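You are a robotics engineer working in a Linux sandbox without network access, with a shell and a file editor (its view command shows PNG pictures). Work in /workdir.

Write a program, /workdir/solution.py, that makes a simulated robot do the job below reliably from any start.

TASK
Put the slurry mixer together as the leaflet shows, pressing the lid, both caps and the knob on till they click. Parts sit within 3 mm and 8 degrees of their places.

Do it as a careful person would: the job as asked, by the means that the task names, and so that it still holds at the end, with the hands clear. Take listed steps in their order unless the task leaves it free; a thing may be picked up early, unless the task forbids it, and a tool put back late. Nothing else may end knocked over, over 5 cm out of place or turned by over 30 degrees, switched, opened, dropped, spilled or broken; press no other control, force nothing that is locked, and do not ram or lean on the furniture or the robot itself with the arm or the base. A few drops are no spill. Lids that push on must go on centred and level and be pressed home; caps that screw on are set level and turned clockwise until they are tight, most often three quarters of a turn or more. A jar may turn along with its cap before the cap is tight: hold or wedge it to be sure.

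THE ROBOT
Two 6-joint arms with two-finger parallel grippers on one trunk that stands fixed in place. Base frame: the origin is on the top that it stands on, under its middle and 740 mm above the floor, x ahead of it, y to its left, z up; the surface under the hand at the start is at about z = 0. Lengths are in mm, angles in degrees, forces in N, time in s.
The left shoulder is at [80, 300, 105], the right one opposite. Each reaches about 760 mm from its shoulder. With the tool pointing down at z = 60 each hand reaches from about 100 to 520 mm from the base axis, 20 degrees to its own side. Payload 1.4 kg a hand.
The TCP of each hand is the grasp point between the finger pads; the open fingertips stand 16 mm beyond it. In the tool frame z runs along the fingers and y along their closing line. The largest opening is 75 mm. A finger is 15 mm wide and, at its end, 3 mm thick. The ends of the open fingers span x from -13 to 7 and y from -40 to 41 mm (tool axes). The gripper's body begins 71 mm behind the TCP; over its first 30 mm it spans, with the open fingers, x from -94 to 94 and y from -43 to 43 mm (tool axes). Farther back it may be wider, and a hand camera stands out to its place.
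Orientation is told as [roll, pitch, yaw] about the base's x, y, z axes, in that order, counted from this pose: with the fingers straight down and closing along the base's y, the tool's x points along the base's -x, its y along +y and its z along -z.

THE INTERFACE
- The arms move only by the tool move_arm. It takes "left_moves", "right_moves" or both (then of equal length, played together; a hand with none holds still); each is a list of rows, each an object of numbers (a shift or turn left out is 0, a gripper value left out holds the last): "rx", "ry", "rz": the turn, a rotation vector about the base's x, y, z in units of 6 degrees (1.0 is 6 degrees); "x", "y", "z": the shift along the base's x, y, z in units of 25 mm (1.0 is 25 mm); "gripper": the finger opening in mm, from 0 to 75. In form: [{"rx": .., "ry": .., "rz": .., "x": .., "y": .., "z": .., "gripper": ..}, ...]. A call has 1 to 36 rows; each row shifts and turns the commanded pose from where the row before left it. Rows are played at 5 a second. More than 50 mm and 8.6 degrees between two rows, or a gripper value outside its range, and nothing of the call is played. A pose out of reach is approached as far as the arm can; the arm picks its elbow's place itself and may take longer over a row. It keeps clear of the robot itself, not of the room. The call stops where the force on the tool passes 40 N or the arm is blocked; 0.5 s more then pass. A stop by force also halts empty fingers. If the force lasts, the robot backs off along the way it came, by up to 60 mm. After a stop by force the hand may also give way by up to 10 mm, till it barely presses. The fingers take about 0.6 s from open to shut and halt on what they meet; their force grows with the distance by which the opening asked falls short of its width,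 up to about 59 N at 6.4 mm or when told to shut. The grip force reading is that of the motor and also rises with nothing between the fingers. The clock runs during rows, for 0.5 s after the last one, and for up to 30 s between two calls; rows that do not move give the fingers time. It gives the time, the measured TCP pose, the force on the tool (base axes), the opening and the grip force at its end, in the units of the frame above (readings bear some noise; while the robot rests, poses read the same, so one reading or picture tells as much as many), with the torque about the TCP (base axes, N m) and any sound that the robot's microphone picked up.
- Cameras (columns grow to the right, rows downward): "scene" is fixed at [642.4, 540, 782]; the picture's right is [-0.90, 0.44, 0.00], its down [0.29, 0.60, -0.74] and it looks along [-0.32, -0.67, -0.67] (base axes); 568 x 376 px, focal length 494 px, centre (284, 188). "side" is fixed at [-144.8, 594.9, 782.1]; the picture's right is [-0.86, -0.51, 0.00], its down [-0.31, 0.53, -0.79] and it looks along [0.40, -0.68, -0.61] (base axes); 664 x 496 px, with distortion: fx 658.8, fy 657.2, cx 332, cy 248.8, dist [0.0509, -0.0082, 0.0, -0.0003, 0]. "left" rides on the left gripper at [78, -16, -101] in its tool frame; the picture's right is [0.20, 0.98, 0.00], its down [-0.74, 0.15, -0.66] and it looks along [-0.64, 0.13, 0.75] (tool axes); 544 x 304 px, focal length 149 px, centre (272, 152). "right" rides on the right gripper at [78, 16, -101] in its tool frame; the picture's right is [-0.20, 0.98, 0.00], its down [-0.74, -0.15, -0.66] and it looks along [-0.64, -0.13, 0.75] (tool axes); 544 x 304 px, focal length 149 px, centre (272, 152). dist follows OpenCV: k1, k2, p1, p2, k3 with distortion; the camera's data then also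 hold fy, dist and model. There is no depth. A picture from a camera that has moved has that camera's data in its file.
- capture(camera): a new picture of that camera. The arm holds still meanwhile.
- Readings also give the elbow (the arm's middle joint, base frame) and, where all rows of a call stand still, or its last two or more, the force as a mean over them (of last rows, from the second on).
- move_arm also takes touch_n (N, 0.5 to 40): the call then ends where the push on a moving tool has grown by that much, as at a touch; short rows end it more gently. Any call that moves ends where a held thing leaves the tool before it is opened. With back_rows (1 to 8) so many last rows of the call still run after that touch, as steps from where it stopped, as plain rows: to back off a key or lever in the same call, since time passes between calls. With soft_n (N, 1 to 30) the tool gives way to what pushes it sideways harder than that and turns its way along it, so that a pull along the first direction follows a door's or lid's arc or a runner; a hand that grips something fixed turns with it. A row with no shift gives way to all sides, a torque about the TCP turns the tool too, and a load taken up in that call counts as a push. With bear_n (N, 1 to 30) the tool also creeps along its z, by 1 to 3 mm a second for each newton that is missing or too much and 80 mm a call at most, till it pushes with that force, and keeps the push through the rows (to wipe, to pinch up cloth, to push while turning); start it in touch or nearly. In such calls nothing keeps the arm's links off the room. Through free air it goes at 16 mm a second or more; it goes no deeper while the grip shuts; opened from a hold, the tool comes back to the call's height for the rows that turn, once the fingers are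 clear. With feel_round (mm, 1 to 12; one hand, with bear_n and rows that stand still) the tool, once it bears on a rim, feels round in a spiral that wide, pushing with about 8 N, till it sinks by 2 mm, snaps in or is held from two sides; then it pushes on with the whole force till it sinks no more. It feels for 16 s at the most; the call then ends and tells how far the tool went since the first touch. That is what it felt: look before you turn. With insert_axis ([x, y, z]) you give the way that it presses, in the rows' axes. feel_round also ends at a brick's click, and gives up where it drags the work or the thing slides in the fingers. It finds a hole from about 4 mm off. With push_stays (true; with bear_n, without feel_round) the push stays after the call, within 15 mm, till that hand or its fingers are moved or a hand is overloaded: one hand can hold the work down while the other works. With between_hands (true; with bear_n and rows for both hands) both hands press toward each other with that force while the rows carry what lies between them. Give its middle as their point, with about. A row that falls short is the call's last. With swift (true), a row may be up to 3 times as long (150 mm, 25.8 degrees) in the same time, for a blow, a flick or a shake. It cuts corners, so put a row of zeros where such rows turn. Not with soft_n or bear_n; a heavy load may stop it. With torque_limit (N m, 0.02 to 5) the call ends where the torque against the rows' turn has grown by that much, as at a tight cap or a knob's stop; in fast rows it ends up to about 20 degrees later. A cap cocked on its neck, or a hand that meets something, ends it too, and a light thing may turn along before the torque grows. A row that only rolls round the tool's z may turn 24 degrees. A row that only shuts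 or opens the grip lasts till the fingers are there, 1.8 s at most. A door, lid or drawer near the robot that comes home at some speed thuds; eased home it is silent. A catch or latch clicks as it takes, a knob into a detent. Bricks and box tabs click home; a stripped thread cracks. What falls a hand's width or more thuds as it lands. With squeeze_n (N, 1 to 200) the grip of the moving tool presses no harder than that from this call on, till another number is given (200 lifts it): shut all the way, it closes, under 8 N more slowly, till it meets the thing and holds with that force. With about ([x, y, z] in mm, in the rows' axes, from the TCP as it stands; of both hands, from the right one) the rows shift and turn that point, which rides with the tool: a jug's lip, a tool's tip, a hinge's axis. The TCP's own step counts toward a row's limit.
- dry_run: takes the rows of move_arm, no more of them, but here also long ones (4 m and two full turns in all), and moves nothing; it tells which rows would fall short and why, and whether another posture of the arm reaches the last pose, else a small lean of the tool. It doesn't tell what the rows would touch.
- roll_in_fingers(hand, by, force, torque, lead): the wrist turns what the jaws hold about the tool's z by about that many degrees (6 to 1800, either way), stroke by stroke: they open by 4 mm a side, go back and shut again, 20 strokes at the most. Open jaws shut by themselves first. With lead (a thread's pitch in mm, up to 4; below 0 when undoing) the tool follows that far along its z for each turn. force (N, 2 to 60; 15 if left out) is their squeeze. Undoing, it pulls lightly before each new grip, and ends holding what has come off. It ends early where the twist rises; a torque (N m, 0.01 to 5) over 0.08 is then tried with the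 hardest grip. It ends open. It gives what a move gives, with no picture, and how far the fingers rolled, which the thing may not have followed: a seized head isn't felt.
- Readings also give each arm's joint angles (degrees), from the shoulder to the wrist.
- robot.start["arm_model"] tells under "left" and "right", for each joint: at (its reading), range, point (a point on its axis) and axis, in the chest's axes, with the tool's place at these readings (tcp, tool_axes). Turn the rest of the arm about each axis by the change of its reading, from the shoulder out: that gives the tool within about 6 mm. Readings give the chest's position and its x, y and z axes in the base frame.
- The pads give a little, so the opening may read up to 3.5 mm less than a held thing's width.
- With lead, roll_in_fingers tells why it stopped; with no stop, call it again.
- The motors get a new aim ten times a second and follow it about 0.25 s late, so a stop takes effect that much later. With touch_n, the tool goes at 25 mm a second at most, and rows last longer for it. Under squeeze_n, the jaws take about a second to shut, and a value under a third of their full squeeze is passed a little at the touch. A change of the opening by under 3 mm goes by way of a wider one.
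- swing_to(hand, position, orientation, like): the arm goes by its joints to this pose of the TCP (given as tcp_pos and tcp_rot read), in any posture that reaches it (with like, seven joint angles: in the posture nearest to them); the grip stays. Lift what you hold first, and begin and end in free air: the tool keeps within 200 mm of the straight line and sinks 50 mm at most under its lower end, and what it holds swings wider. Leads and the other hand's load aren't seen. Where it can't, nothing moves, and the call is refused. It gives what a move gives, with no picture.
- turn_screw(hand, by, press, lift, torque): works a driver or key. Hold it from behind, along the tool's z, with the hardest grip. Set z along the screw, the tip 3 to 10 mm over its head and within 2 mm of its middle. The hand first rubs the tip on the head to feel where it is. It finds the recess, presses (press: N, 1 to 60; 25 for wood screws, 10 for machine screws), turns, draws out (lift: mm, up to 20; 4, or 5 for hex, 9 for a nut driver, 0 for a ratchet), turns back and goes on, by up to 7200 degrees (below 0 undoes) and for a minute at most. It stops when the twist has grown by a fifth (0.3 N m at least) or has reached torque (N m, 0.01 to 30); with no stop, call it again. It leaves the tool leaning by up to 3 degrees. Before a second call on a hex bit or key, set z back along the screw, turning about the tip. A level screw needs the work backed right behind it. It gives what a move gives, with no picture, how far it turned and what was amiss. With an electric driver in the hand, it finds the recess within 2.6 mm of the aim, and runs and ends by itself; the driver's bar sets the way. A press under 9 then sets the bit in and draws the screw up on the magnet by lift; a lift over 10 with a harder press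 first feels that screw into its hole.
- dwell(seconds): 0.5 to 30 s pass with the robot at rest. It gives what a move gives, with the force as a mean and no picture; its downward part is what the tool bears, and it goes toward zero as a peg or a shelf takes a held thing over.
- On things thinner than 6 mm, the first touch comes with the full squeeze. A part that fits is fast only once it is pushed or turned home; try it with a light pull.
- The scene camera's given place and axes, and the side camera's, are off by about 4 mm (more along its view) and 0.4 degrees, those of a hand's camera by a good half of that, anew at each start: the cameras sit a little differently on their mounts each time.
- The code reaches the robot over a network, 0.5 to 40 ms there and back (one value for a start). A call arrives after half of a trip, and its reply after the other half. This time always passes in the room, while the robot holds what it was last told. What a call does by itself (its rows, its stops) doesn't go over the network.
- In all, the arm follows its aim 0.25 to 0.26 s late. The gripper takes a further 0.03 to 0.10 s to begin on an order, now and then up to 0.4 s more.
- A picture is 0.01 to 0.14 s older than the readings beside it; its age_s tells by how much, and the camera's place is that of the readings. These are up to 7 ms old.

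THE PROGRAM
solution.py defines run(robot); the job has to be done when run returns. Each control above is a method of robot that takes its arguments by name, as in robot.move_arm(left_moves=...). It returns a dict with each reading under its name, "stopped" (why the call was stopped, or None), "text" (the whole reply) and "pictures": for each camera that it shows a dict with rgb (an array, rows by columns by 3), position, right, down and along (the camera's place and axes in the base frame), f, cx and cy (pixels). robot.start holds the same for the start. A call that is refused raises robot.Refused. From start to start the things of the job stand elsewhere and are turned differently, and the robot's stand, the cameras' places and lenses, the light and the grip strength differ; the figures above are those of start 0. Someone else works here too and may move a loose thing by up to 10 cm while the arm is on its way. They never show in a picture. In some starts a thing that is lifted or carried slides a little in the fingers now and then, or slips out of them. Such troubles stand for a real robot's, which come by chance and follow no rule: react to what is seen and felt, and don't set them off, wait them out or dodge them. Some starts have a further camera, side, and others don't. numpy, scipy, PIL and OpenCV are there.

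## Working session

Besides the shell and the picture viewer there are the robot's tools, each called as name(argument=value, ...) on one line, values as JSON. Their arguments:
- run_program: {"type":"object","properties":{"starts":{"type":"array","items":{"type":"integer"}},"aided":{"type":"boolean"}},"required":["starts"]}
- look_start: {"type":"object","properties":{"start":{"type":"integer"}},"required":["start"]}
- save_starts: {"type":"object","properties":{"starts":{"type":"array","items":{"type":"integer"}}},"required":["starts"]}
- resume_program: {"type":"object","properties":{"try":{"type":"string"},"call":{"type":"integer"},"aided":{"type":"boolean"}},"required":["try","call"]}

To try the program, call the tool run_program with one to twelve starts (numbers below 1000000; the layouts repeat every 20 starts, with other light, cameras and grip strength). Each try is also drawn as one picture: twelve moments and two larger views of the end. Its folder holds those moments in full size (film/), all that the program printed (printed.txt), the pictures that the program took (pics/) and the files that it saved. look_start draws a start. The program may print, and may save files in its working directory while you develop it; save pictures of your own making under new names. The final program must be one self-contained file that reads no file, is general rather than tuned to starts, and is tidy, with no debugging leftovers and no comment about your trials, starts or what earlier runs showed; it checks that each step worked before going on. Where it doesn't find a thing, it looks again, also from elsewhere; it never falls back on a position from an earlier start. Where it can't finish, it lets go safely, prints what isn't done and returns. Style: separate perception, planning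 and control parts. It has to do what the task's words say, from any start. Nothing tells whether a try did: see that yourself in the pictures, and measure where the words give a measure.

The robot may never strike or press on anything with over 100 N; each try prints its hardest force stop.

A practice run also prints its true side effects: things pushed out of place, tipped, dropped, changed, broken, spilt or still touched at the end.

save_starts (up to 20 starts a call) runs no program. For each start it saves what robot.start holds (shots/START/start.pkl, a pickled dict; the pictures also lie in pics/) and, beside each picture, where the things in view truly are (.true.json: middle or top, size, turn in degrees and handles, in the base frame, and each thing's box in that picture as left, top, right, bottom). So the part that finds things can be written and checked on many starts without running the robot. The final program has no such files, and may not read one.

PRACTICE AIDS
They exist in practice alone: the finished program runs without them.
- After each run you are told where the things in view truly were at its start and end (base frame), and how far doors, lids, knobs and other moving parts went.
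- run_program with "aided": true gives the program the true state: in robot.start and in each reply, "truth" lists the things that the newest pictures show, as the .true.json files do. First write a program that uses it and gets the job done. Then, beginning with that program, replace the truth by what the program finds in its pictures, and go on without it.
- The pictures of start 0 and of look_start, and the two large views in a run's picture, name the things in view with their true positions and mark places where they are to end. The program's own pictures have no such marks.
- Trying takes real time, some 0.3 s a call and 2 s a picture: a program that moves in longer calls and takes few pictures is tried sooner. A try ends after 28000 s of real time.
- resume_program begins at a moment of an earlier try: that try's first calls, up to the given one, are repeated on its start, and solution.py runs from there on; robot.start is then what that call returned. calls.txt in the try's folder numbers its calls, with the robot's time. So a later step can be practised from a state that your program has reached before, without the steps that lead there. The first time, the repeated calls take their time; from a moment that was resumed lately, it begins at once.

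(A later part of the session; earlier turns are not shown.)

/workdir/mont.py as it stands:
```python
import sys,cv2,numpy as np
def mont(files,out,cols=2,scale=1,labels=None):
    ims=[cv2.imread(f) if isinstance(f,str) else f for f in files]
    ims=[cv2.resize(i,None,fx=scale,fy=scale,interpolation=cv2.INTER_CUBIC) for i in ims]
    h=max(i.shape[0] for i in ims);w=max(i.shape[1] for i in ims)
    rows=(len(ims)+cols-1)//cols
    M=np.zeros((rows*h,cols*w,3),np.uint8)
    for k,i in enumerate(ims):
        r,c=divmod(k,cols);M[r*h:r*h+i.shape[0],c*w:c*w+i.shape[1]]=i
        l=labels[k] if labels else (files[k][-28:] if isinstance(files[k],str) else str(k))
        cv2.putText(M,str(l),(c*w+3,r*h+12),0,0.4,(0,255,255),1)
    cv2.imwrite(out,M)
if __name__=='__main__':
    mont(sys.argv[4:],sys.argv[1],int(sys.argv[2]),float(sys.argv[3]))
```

View /workdir/v/a.png

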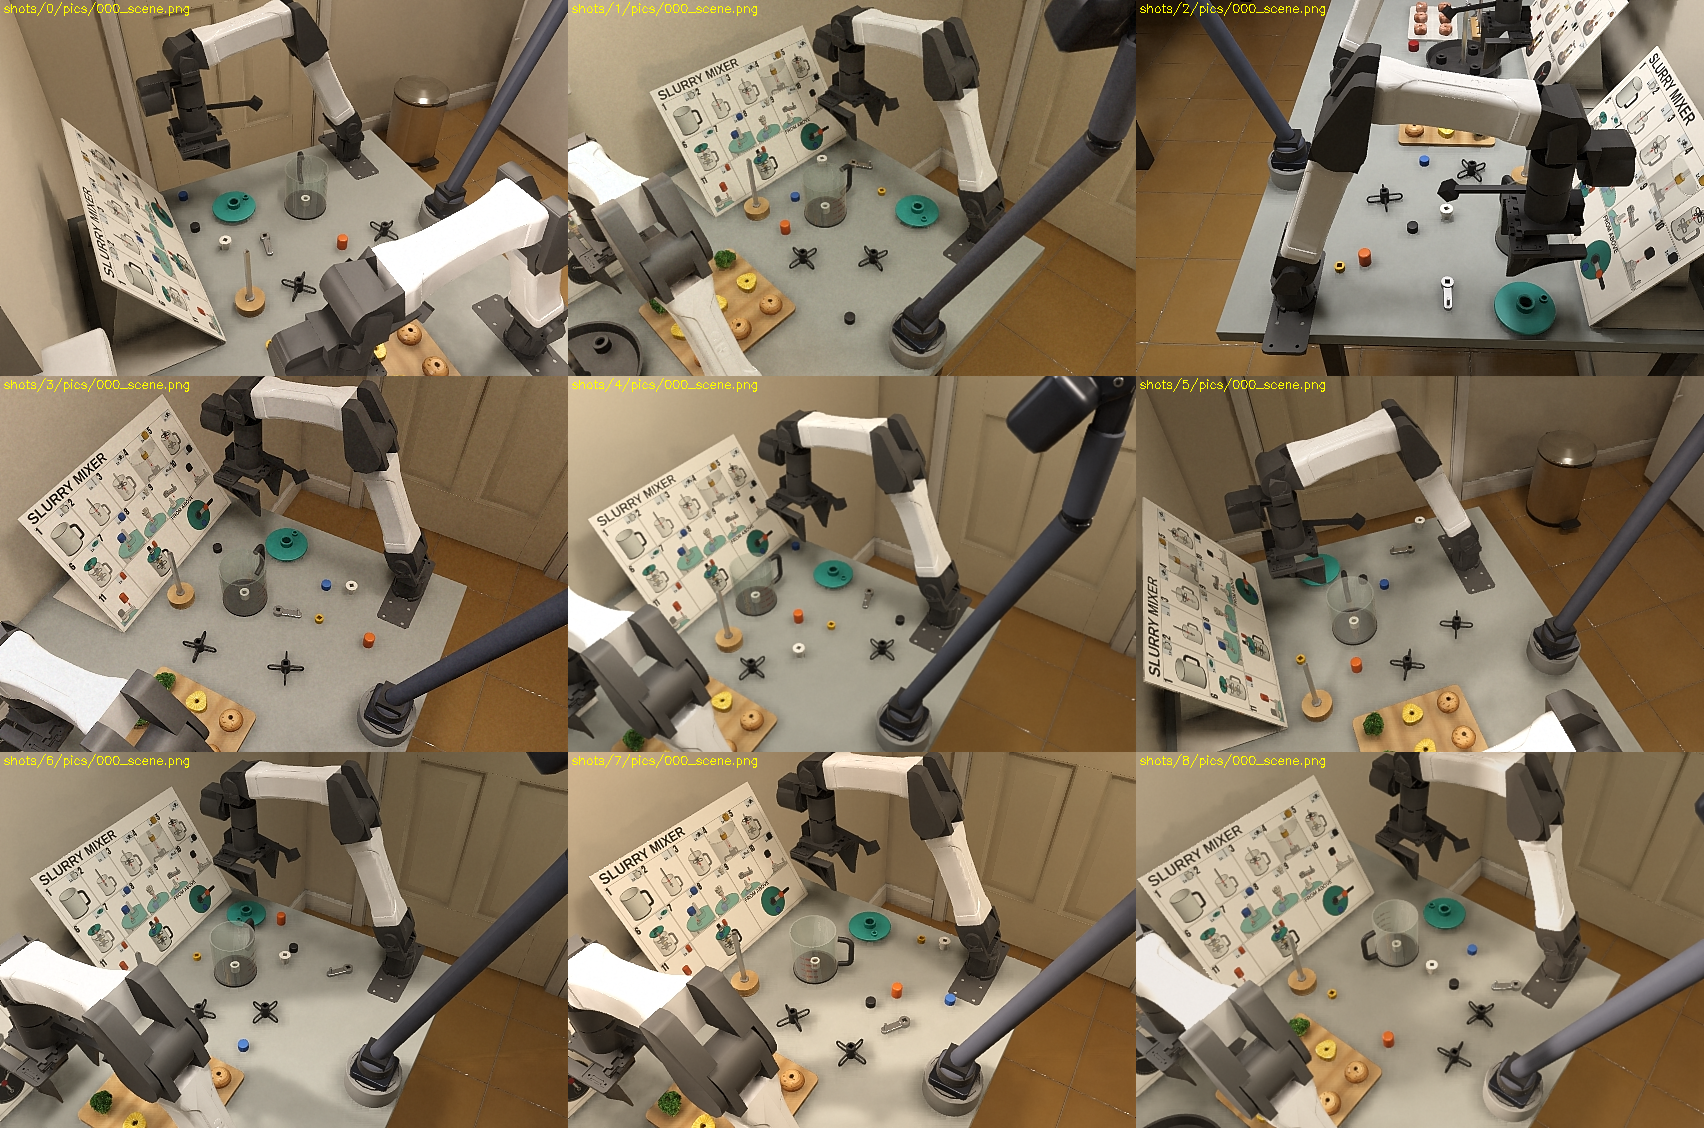

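View /workdir/v/c.png

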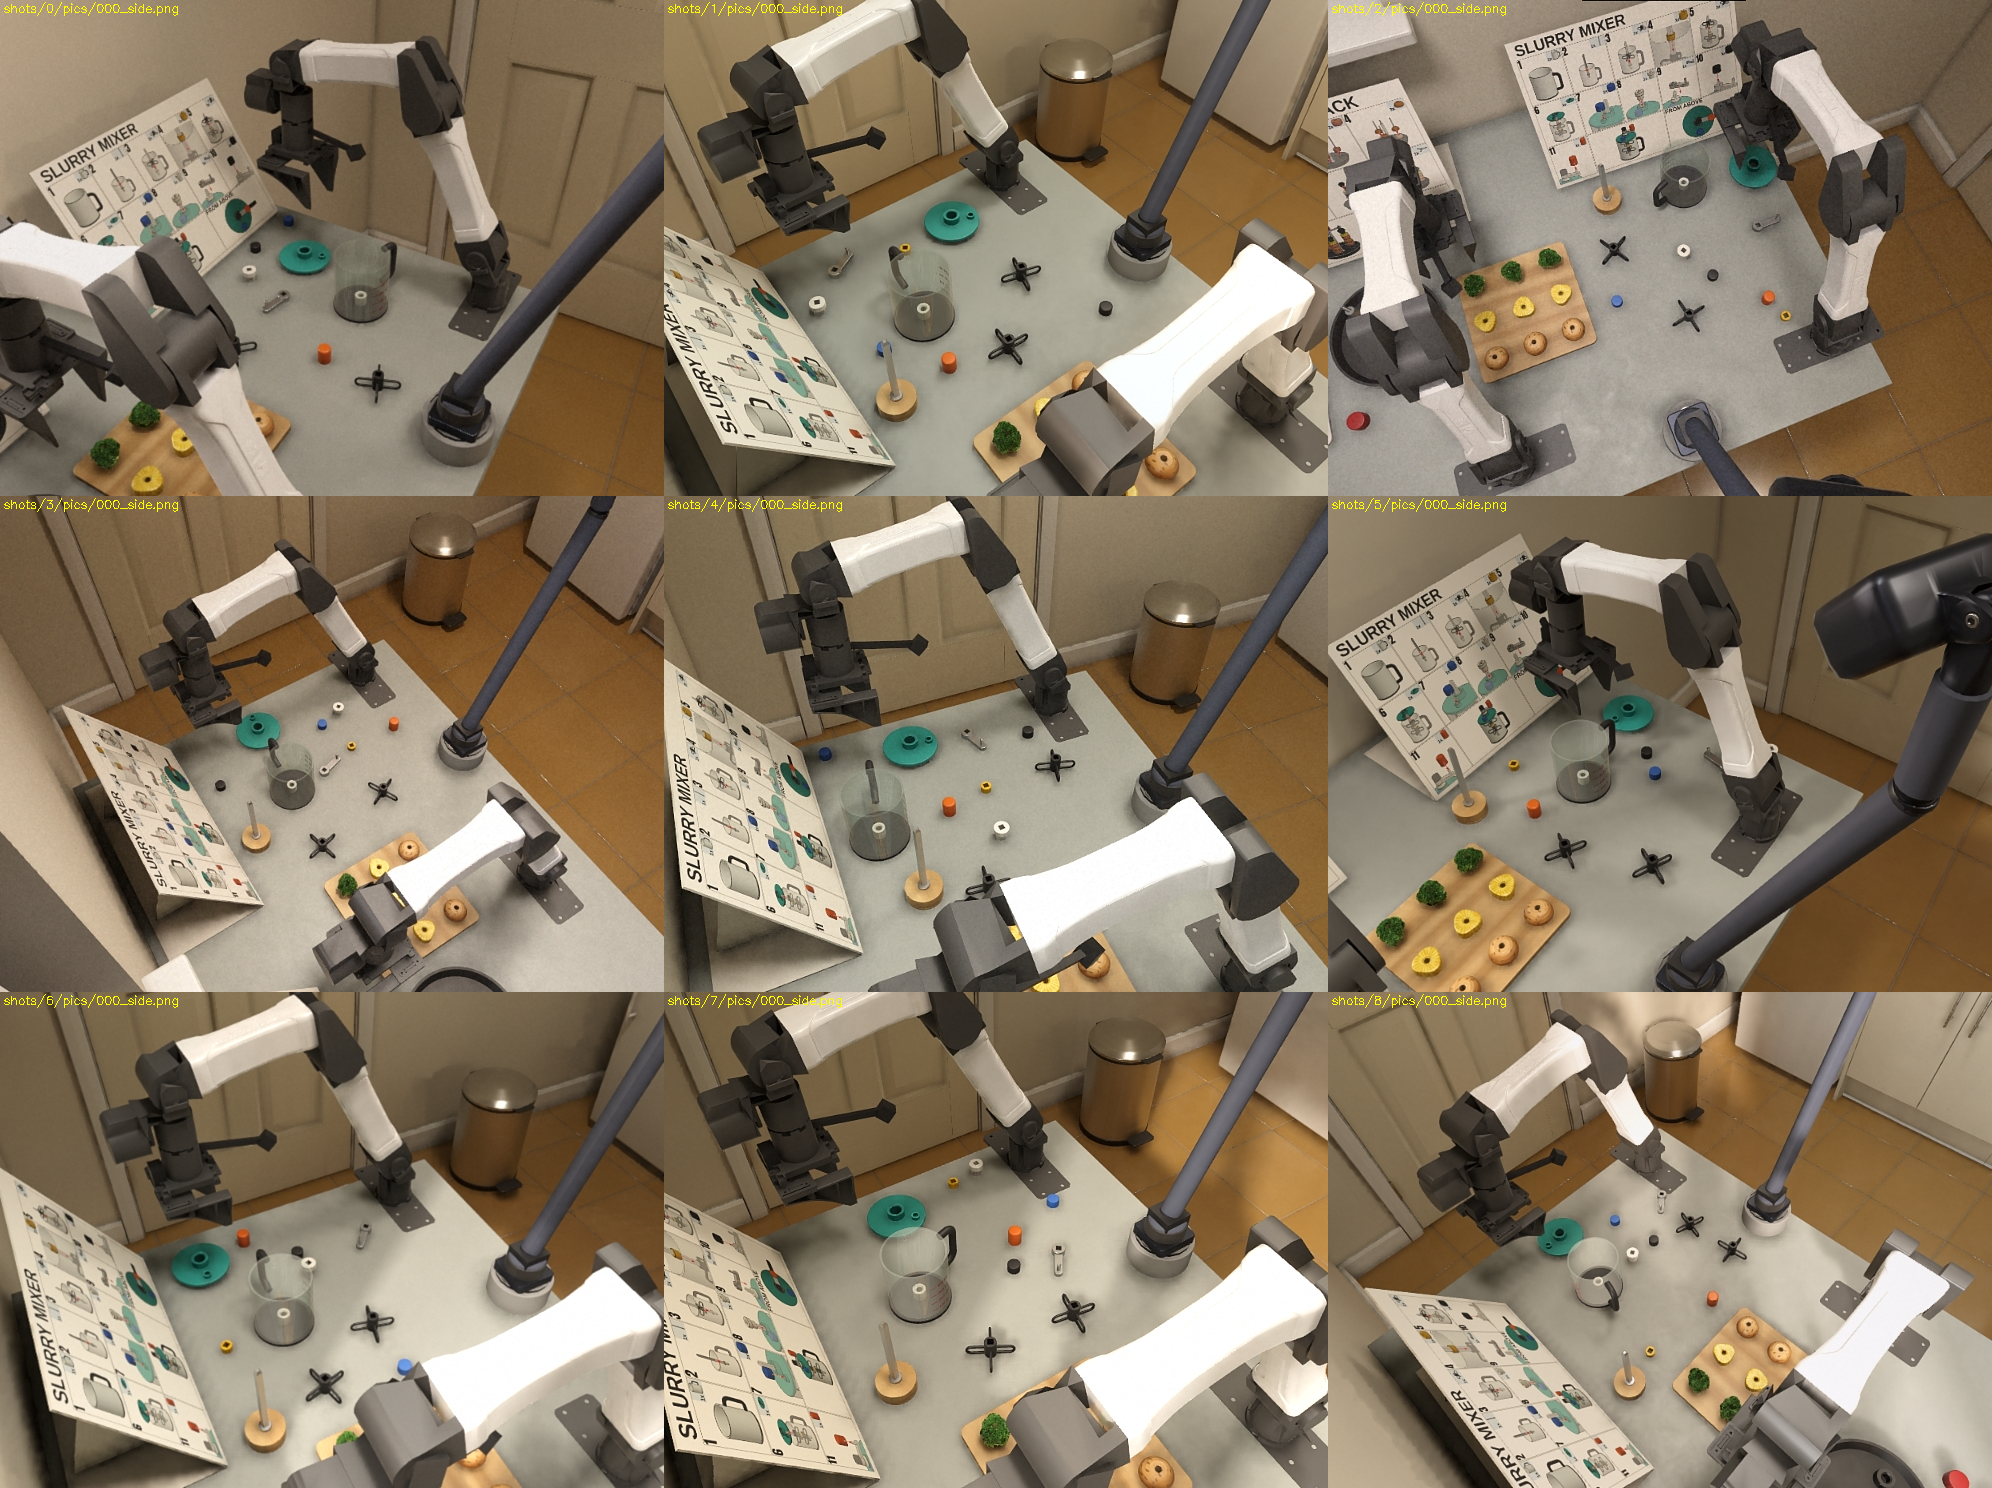

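```bash
cd /workdir; python3 -c "
import cv2
from mont import mont
a=cv2.imread('shots/2/pics/000_side.png')[0:200,165:430]
b=cv2.imread('shots/5/pics/000_side.png')[30:310,0:280]
mont([a,b],'v/a.png',2,3.5)
"
python3 mont.py v/b.png 2 1.7 shots/{0,1,2,7}/pics/000_right.png
```

```text
(no output)
```

View /workdir/v/a.png

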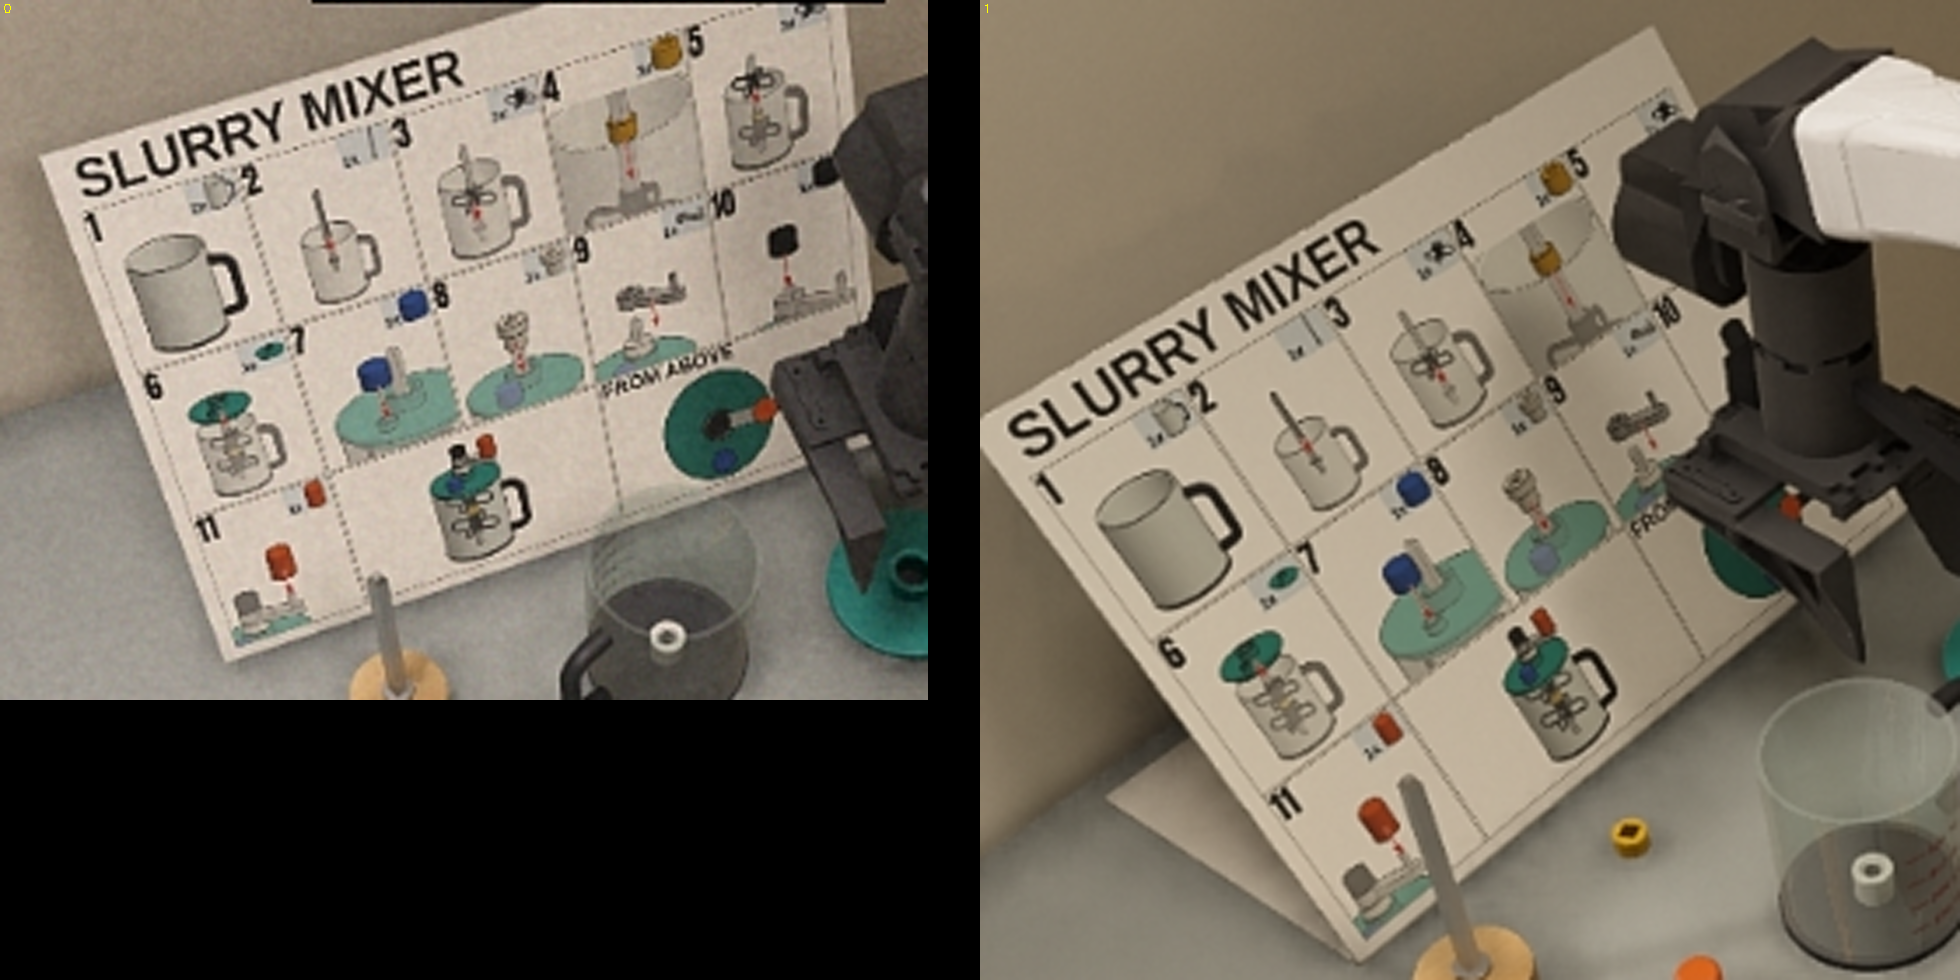

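View /workdir/v/b.png

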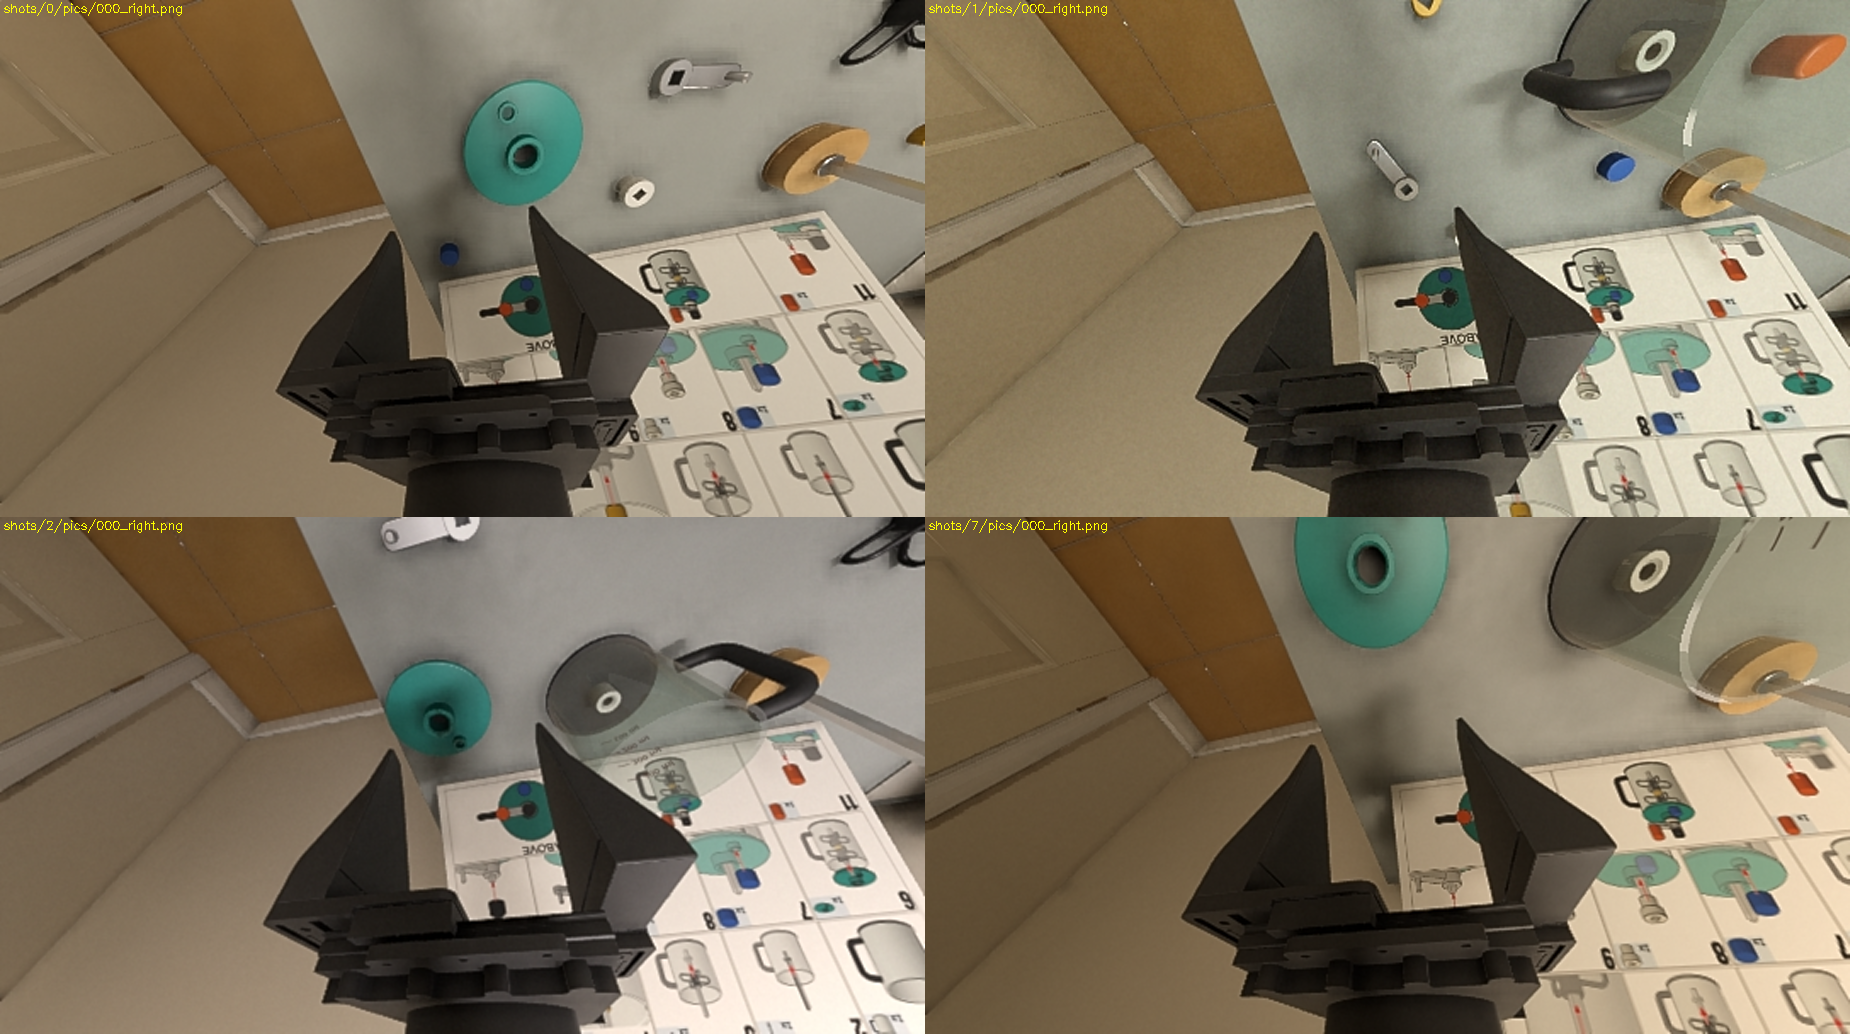

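```bash
cd /workdir; mkdir -p src; cat > src/kin.py <<'E'
import numpy as np
from scipy.spatial.transform import Rotation as Rot

DOWN = np.diag([-1.0, 1.0, -1.0])
def rotv(v):
    return Rot.from_rotvec(np.asarray(v,float)).as_matrix()
def rz(d): return rotv([0,0,np.radians(d)])
def ry(d): return rotv([0,np.radians(d),0])
def rx(d): return rotv([np.radians(d),0,0])
def logr(R): return Rot.from_matrix(R).as_rotvec()
def rpy2R(rpy): return Rot.from_euler('xyz',rpy,degrees=True).as_matrix()@DOWN
def R2rpy(R): return Rot.from_matrix(R@DOWN).as_euler('xyz',degrees=True)
class Kin:
    def __init__(s,start,hand):
        m=start['arm_model'][hand]; k=[0,1,3,4,5,6]
        c=np.array([0,0,105.])
        s.at=np.array(m['at'])[k]; s.rng=np.array(m['range'])[k]
        s.pt=np.array(m['point'])[k]+c; s.ax=np.array(m['axis'])[k]
        s.ax/=np.linalg.norm(s.ax,axis=1)[:,None]
        s.tcp=np.array(m['tcp'])+c; s.R=Rot.from_matrix(np.array(m['tool_axes']).T).as_matrix()
    def fk(s,q,full=False):
        R=np.eye(3);t=np.zeros(3);P=[];A=[]
        for i in range(6):
            P.append(R@s.pt[i]+t);A.append(R@s.ax[i])
            Q=rotv(s.ax[i]*np.radians(q[i]-s.at[i]))
            t=t+R@(s.pt[i]-Q@s.pt[i]);R=R@Q
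        if full: return R@s.tcp+t,R@s.R,np.array(P),np.array(A)
        return R@s.tcp+t,R@s.R
    def ik(s,p,R,q=None):
        q=np.array(s.at if q is None else q,float)
        for i in range(60):
            p0,R0,P,A=s.fk(q,True)
            e=np.r_[p-p0,200*logr(R@R0.T)]
            if np.linalg.norm(e)<0.02: return q,min((q-s.rng[:,0]).min(),(s.rng[:,1]-q).min())
            J=np.r_[np.cross(A,p0-P).T,200*A.T]
            d=np.degrees(np.linalg.solve(J.T@J+25*np.eye(6),J.T@e))
            q+=d*min(1,20/abs(d).max())
        return q,-99
E
cat > t1.py <<'E'
import sys;sys.path.insert(0,'src')
from kin import *
import pickle
np.set_printoptions(precision=1,suppress=True,linewidth=200)
d=pickle.load(open('shots/0/start.pkl','rb'))
K=Kin(d,'right')
print(K.fk(K.at)[1],rpy2R(d['right_tcp_rot']))
print('min tilt for margin 3; rows z, cols r')
rs=[80,100,120,150,200,250,300,350,400,450,500,550,600]
print(rs)
for z in [15,40,80,120,150,170,190,210,230]:
    row=[]
    for r in rs:
        ok=[t for t in range(-40,80,2) if K.ik(np.array([60+r,-300,z]),ry(-t)@DOWN)[1]>3]
        row.append((ok[0],ok[-1]) if ok else None)
    print(z,row)
E
python3 t1.py
```

```text
[[-1.  0. -0.]
 [ 0.  1.  0.]
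 [ 0.  0. -1.]] [[-1.  0. -0.]
 [ 0.  1.  0.]
 [ 0.  0. -1.]]
min tilt for margin 3; rows z, cols r
[80, 100, 120, 150, 200, 250, 300, 350, 400, 450, 500, 550, 600]
15 [(-40, 32), (-40, 36), (-40, 42), (-40, 48), (-40, 50), (-34, 56), (-26, 64), (-18, 78), (-10, 78), (-2, 78), (8, 78), (20, 78), (32, 78)]
40 [(-40, 36), (-40, 40), (-40, 44), (-40, 50), (-38, 58), (-30, 60), (-22, 68), (-14, 78), (-8, 78), (0, 78), (10, 78), (22, 78), (32, 78)]
80 [(-40, 40), (-38, 44), (-34, 48), (-32, 54), (-26, 66), (-20, 70), (-14, 74), (-8, 78), (-2, 78), (6, 78), (14, 78), (26, 78), (36, 78)]
120 [(-2, 48), (-8, 48), (-12, 54), (-14, 60), (-14, 72), (-10, 78), (-6, 78), (-2, 78), (4, 78), (10, 78), (20, 78), (30, 78), (40, 78)]
150 [(18, 52), (10, 56), (4, 60), (-2, 64), (-4, 76), (-4, 78), (0, 78), (4, 78), (8, 78), (14, 78), (24, 78), (34, 78), (44, 78)]
170 [(28, 56), (18, 60), (12, 62), (6, 68), (2, 78), (2, 78), (4, 78), (8, 78), (12, 78), (18, 78), (26, 78), (36, 78), (46, 78)]
190 [(34, 60), (26, 64), (20, 66), (14, 70), (8, 78), (8, 78), (8, 78), (12, 78), (16, 78), (22, 78), (28, 78), (38, 78), (48, 78)]
210 [(40, 64), (32, 68), (26, 70), (20, 74), (14, 78), (12, 78), (12, 78), (16, 78), (18, 78), (24, 78), (32, 78), (42, 78), (50, 78)]
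230 [(44, 68), (38, 72), (32, 74), (26, 78), (20, 78), (16, 78), (16, 78), (18, 78), (22, 78), (28, 78), (36, 78), (44, 78), (54, 78)]
```

```bash
cd /workdir; cat > src/probe_base.py <<'E'
import pickle, time
np.set_printoptions(precision=1,suppress=True,linewidth=200)
LOG=[]
class Arm:
    def __init__(s,robot,hand,start=None):
        s.r=robot;s.h=hand;s.K=Kin(start or robot.start,hand);s.upd(robot.start);s.cp=s.p.copy();s.cR=s.R.copy()
    def upd(s,o):
        s.o=o;h=s.h
        s.p=np.array(o[h+'_tcp_pos']);s.R=rpy2R(o[h+'_tcp_rot']);s.f=np.array(o[h+'_ft_force']);s.w=o[h+'_gripper_width']
        s.q=np.array(o[h+'_joint angles'])[[0,1,3,4,5,6]]
    def go(s,p=None,R=None,g=None,v=30,hold=0,tag='',**kw):
        p=s.cp if p is None else np.array(p,float);R=s.cR if R is None else R
        d=p-s.cp;w=np.degrees(logr(R@s.cR.T))
        n=int(max(1,np.ceil(np.linalg.norm(d)/v),np.ceil(np.linalg.norm(w)/7)))
        row=dict(zip(['x','y','z','rx','ry','rz'],map(float,np.r_[d/25,w/6]/n)))
        if g is not None: row['gripper']=g
        t0=time.time()
        o=s.r.move_arm(**{s.h+'_moves':[row]*n+[{'x':0}]*hold},**kw)
        s.cp=p.copy();s.cR=R.copy();s.upd(o)
        print(s.h,tag,'t',o['time'],'cmd',p,'err',s.p-p,np.degrees(logr(s.R@R.T)),'f',s.f,'w',s.w,o['stopped'],list(o.get('pictures',{})),'%.1f'%(time.time()-t0))
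        LOG.append(('move',tag,s.h,p.copy(),R.copy(),{k:v for k,v in o.items() if k!='pictures'}))
        return o
def snap(robot,cam,tag):
    t0=time.time()
    o=robot.capture(camera=cam)
    LOG.append(('pic',tag,cam,dict(o['pictures'][cam]),{k:v for k,v in o.items() if k!='pictures'}))
    print('pic',cam,tag,'%.1f'%(time.time()-t0))
    return o
def save(): pickle.dump(LOG,open('log.pkl','wb'))
def tool(yaw,tilt): return rz(yaw)@ry(-tilt)@DOWN
E
cat > src/p1.py <<'E'
def run(robot):
  try:
    A=Arm(robot,'right')
    T={}
    for t in robot.start['truth']: T.setdefault(t['name'],t)
    print(robot.start['truth'][:2])
    for i in range(3): o=A.go()
    print(o['text']);print(o.keys())
    o=snap(robot,'right','a');print(o['text'],o.keys())
    A.go([400,-290,200],tool(0,25))
    A.go([400,-290,200],tool(0,25))
    snap(robot,'right','b')
    A.go([530,-260,110],tool(0,30));snap(robot,'right','leaf')
    A.go([560,-160,160],tool(15,40));snap(robot,'right','leaf')
    A.go([400,-260,140],tool(0,25))
    for n in ['mixer lid','shaft bush','mixer crank','shaft cap']:
        c=np.array(T[n]['centre']);yaw=np.degrees(np.arctan2(c[1]+300,c[0]-60));top=T[n]['foot_top_z'][1]
        if n=='mixer crank': yaw=-10
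        u=rz(yaw)[:,0]
        A.go([c[0],c[1],120],tool(yaw,22));snap(robot,'right',n)
        A.go([c[0],c[1],top+25],tool(yaw,22),v=15);snap(robot,'right',n)
        if n=='mixer lid':
            snap(robot,'scene',n);snap(robot,'side',n)
            A.go(np.array([c[0],c[1],top+25])+30*u,tool(yaw,0),v=15);snap(robot,'right',n)
        A.go([c[0],c[1],120],tool(yaw,22))
    A.go([330,-150,230],tool(20,28))
    A.go([247,-177,200],tool(33,22));snap(robot,'right','jug')
    A.go([247,-177,150],tool(33,22));snap(robot,'right','jug')
    A.go([257,-170,150],tool(33,0));snap(robot,'right','jug')
    A.go([247,-177,190],tool(33,22));
    p=A.cp.copy()
    for ax in range(3):
      for d in [1,2,3,4,5,6,5,4,3,2,1,0]:
        A.go(p+np.eye(3)[ax]*d,tag='small')
    A.go([380,-50,220],tool(38,35));snap(robot,'right','shaft')
    A.go([440,0,190],tool(38,35));snap(robot,'right','shaft')
    A.go([465,19,160],tool(38,35),v=10);snap(robot,'right','shaft');snap(robot,'scene','shaft')
    A.go([465,19,130],tool(38,35),v=10);snap(robot,'right','shaft')
    A.go([465,19,170],tool(38,35),v=10)
    A.go([400,-30,200],tool(38,35))
    A.go([367,26,150],tool(20,22));snap(robot,'right','beater')
    A.go([367,26,55],tool(20,22),v=15);snap(robot,'right','beater')
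    A.go([367,26,150],tool(20,22))
    for g in [40,20,10,0]:
        A.go(g=g,hold=3);snap(robot,'right','g%d'%g)
  finally: save()
E
cat src/kin.py src/probe_base.py src/p1.py > solution.py
```

```text
(no output)
```

run_program(starts=[0], aided=true)

```text
start 0: the program ran to its end; ended at 79 s after 104 calls; force stops 0; side effects: none; picture: runs/002_start0/film.png
truly, at the start (base frame, mm): mixer jug middle [241.0, -196.0, 55.0], turned -107.0 degrees; square shaft middle [465.0, 19.0, 81.0], turned -84.0 degrees; wire beater middle [136.0, -25.0, 15.0], turned -157.0 degrees; beater spacer middle [467.0, 116.0, 6.0], turned 41.0 degrees; wire beater middle [367.0, 26.0, 15.0], turned -46.0 degrees; shaft bush middle [455.0, -137.0, 12.0], turned 134.0 degrees; mixer crank middle [376.0, -103.0, 12.0], turned 79.0 degrees; mixer lid middle [398.0, -235.0, 13.0], turned -73.0 degrees; shaft cap middle [497.0, -213.0, 8.0], turned -129.0 degrees; crank knob middle [235.0, -33.0, 14.0], turned -84.0 degrees; spout cap middle [491.0, -321.0, 8.0], turned 17.0 degrees; broccoli crown middle [386.0, 279.0, 29.0], turned -146.0 degrees; broccoli crown middle [386.0, 207.0, 29.0], turned -99.0 degrees; pineapple chunk middle [312.0, 279.0, 18.0], turned -177.0 degrees; pineapple chunk middle [313.0, 206.0, 18.0], turned -130.0 degrees; vegetable board middle [314.0, 207.0, 5.0], turned -90.0 degrees
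truly, at the end (base frame, mm): mixer jug middle [241.0, -196.0, 55.0], turned -107.0 degrees; square shaft middle [465.0, 19.0, 81.0], turned -84.0 degrees; wire beater middle [136.0, -25.0, 15.0], turned -157.0 degrees; beater spacer middle [467.0, 116.0, 6.0], turned 41.0 degrees; wire beater middle [367.0, 26.0, 15.0], turned -46.0 degrees; shaft bush middle [455.0, -137.0, 12.0], turned 134.0 degrees; mixer crank middle [376.0, -103.0, 12.0], turned 79.0 degrees; mixer lid middle [398.0, -235.0, 13.0], turned -73.0 degrees; shaft cap middle [497.0, -213.0, 8.0], turned -129.0 degrees; crank knob middle [235.0, -33.0, 14.0], turned -84.0 degrees; spout cap middle [491.0, -321.0, 8.0], turned 17.0 degrees; broccoli crown middle [386.0, 279.0, 29.0], turned -146.0 degrees; broccoli crown middle [386.0, 207.0, 29.0], turned -99.0 degrees; pineapple chunk middle [312.0, 279.0, 18.0], turned -177.0 degrees; pineapple chunk middle [313.0, 206.0, 18.0], turned -130.0 degrees; vegetable board middle [314.0, 207.0, 5.0], turned -90.0 degrees
  0.8 -1.9] w 75.0 None [] 0.3
right small t 55.6 cmd [ 247. -177.  196.] err [ 0.3 -0.6 -4.8] [-0.7  0.  -0.5] f [-1.4  0.7 -1.2] w 75.0 None [] 0.4
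right small t 56.3 cmd [ 247. -177.  195.] err [ 0.3 -0.6 -3.8] [-0.7  0.  -0.5] f [-0.4  1.  -1.2] w 75.0 None [] 0.3
right small t 57.0 cmd [ 247. -177.  194.] err [ 0.3 -0.6 -2.8] [-0.7  0.  -0.5] f [-0.4  1.5 -1.4] w 75.0 None [] 0.3
right small t 57.8 cmd [ 247. -177.  193.] err [ 0.3 -0.7 -1.8] [-0.7  0.  -0.5] f [0.4 1.3 0.3] w 75.0 None [] 0.3
right small t 58.5 cmd [ 247. -177.  192.] err [ 0.3 -0.7 -0.8] [-0.7  0.  -0.5] f [-0.1  2.1  1.1] w 75.0 None [] 0.3
right small t 59.2 cmd [ 247. -177.  191.] err [ 0.3 -0.7  0.1] [-0.7  0.  -0.5] f [0.9 1.1 2.6] w 75.0 None [] 0.3
right small t 59.9 cmd [ 247. -177.  190.] err [-0.5 -1.2  0.1] [-0.8  0.2 -0.5] f [1.  1.8 3.3] w 75.0 None [] 0.3
right  t 61.8 cmd [380. -50. 220.] err [ -7.3 -10.9  -4.4] [-1.2  1.  -1.2] f [-3.6 -2.7 -3.4] w 75.0 None [] 0.9
pic right shaft 0.4
right  t 63.0 cmd [440.   0. 190.] err [-3.7 -8.8 -0.6] [-0.9  0.6 -1. ] f [-5.9 -5.1 -4.1] w 75.0 None [] 0.5
pic right shaft 0.3
right  t 64.5 cmd [465.  19. 160.] err [ -6.8 -10.6   0.1] [-1.2  1.  -0.9] f [-8.7 -5.8 -4.4] w 75.0 None [] 0.6
pic right shaft 0.3
pic scene shaft 0.4
right  t 65.7 cmd [465.  19. 130.] err [-1.5 -6.6  1.9] [-0.9  0.7 -0.9] f [3.8 1.9 2.9] w 75.0 None [] 0.5
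pic right shaft 0.3
right  t 67.0 cmd [465.  19. 170.] err [ 2.9 -2.6  8.9] [ 1.  -1.9 -0.9] f [-7.1 -5.9 -5.2] w 75.0 None [] 0.5
right  t 68.1 cmd [400. -30. 200.] err [ 2.4 -4.3  0.7] [-0.6  0.3 -0.9] f [4.1 2.6 4.3] w 75.0 None [] 0.5
right  t 69.4 cmd [367.  26. 150.] err [0.4 3.3 1.7] [ 1.7 -0.3  2.2] f [-4.8 -6.1 -5.1] w 75.0 None [] 0.5
pic right beater 0.4
right  t 71.4 cmd [367.  26.  55.] err [-3.7 -1.1  4. ] [-0.1  1.3  0.6] f [1.8 2.2 2.3] w 75.0 None [] 0.7
pic right beater 0.4
right  t 72.7 cmd [367.  26. 150.] err [3.8 5.8 6.9] [ 2.7 -1.2  0.7] f [-3.8 -5.1 -3.3] w 75.0 None [] 0.6
right  t 74.6 cmd [367.  26. 150.] err [-0.3  1.7  5.8] [ 1.6 -0.3  0.8] f [-3.3 -3.4 -2.2] w 39.9 None [] 0.7
pic right g40 0.4
right  t 76.2 cmd [367.  26. 150.] err [-0.4  1.3  5.7] [ 1.5 -0.2  0.7] f [-3.6 -5.2 -2.9] w 20.1 None [] 0.5
pic right g20 0.4
right  t 77.7 cmd [367.  26. 150.] err [-0.8  1.   5.5] [ 1.3 -0.2  0.7] f [-4.3 -5.8 -3.5] w 9.9 None [] 0.6
pic right g10 0.5
right  t 79.2 cmd [367.  26. 150.] err [-0.7  0.9  5.6] [ 1.3 -0.2  0.7] f [-1.5 -1.3 -1.4] w 0.0 None [] 0.6
pic right g0 0.3
```

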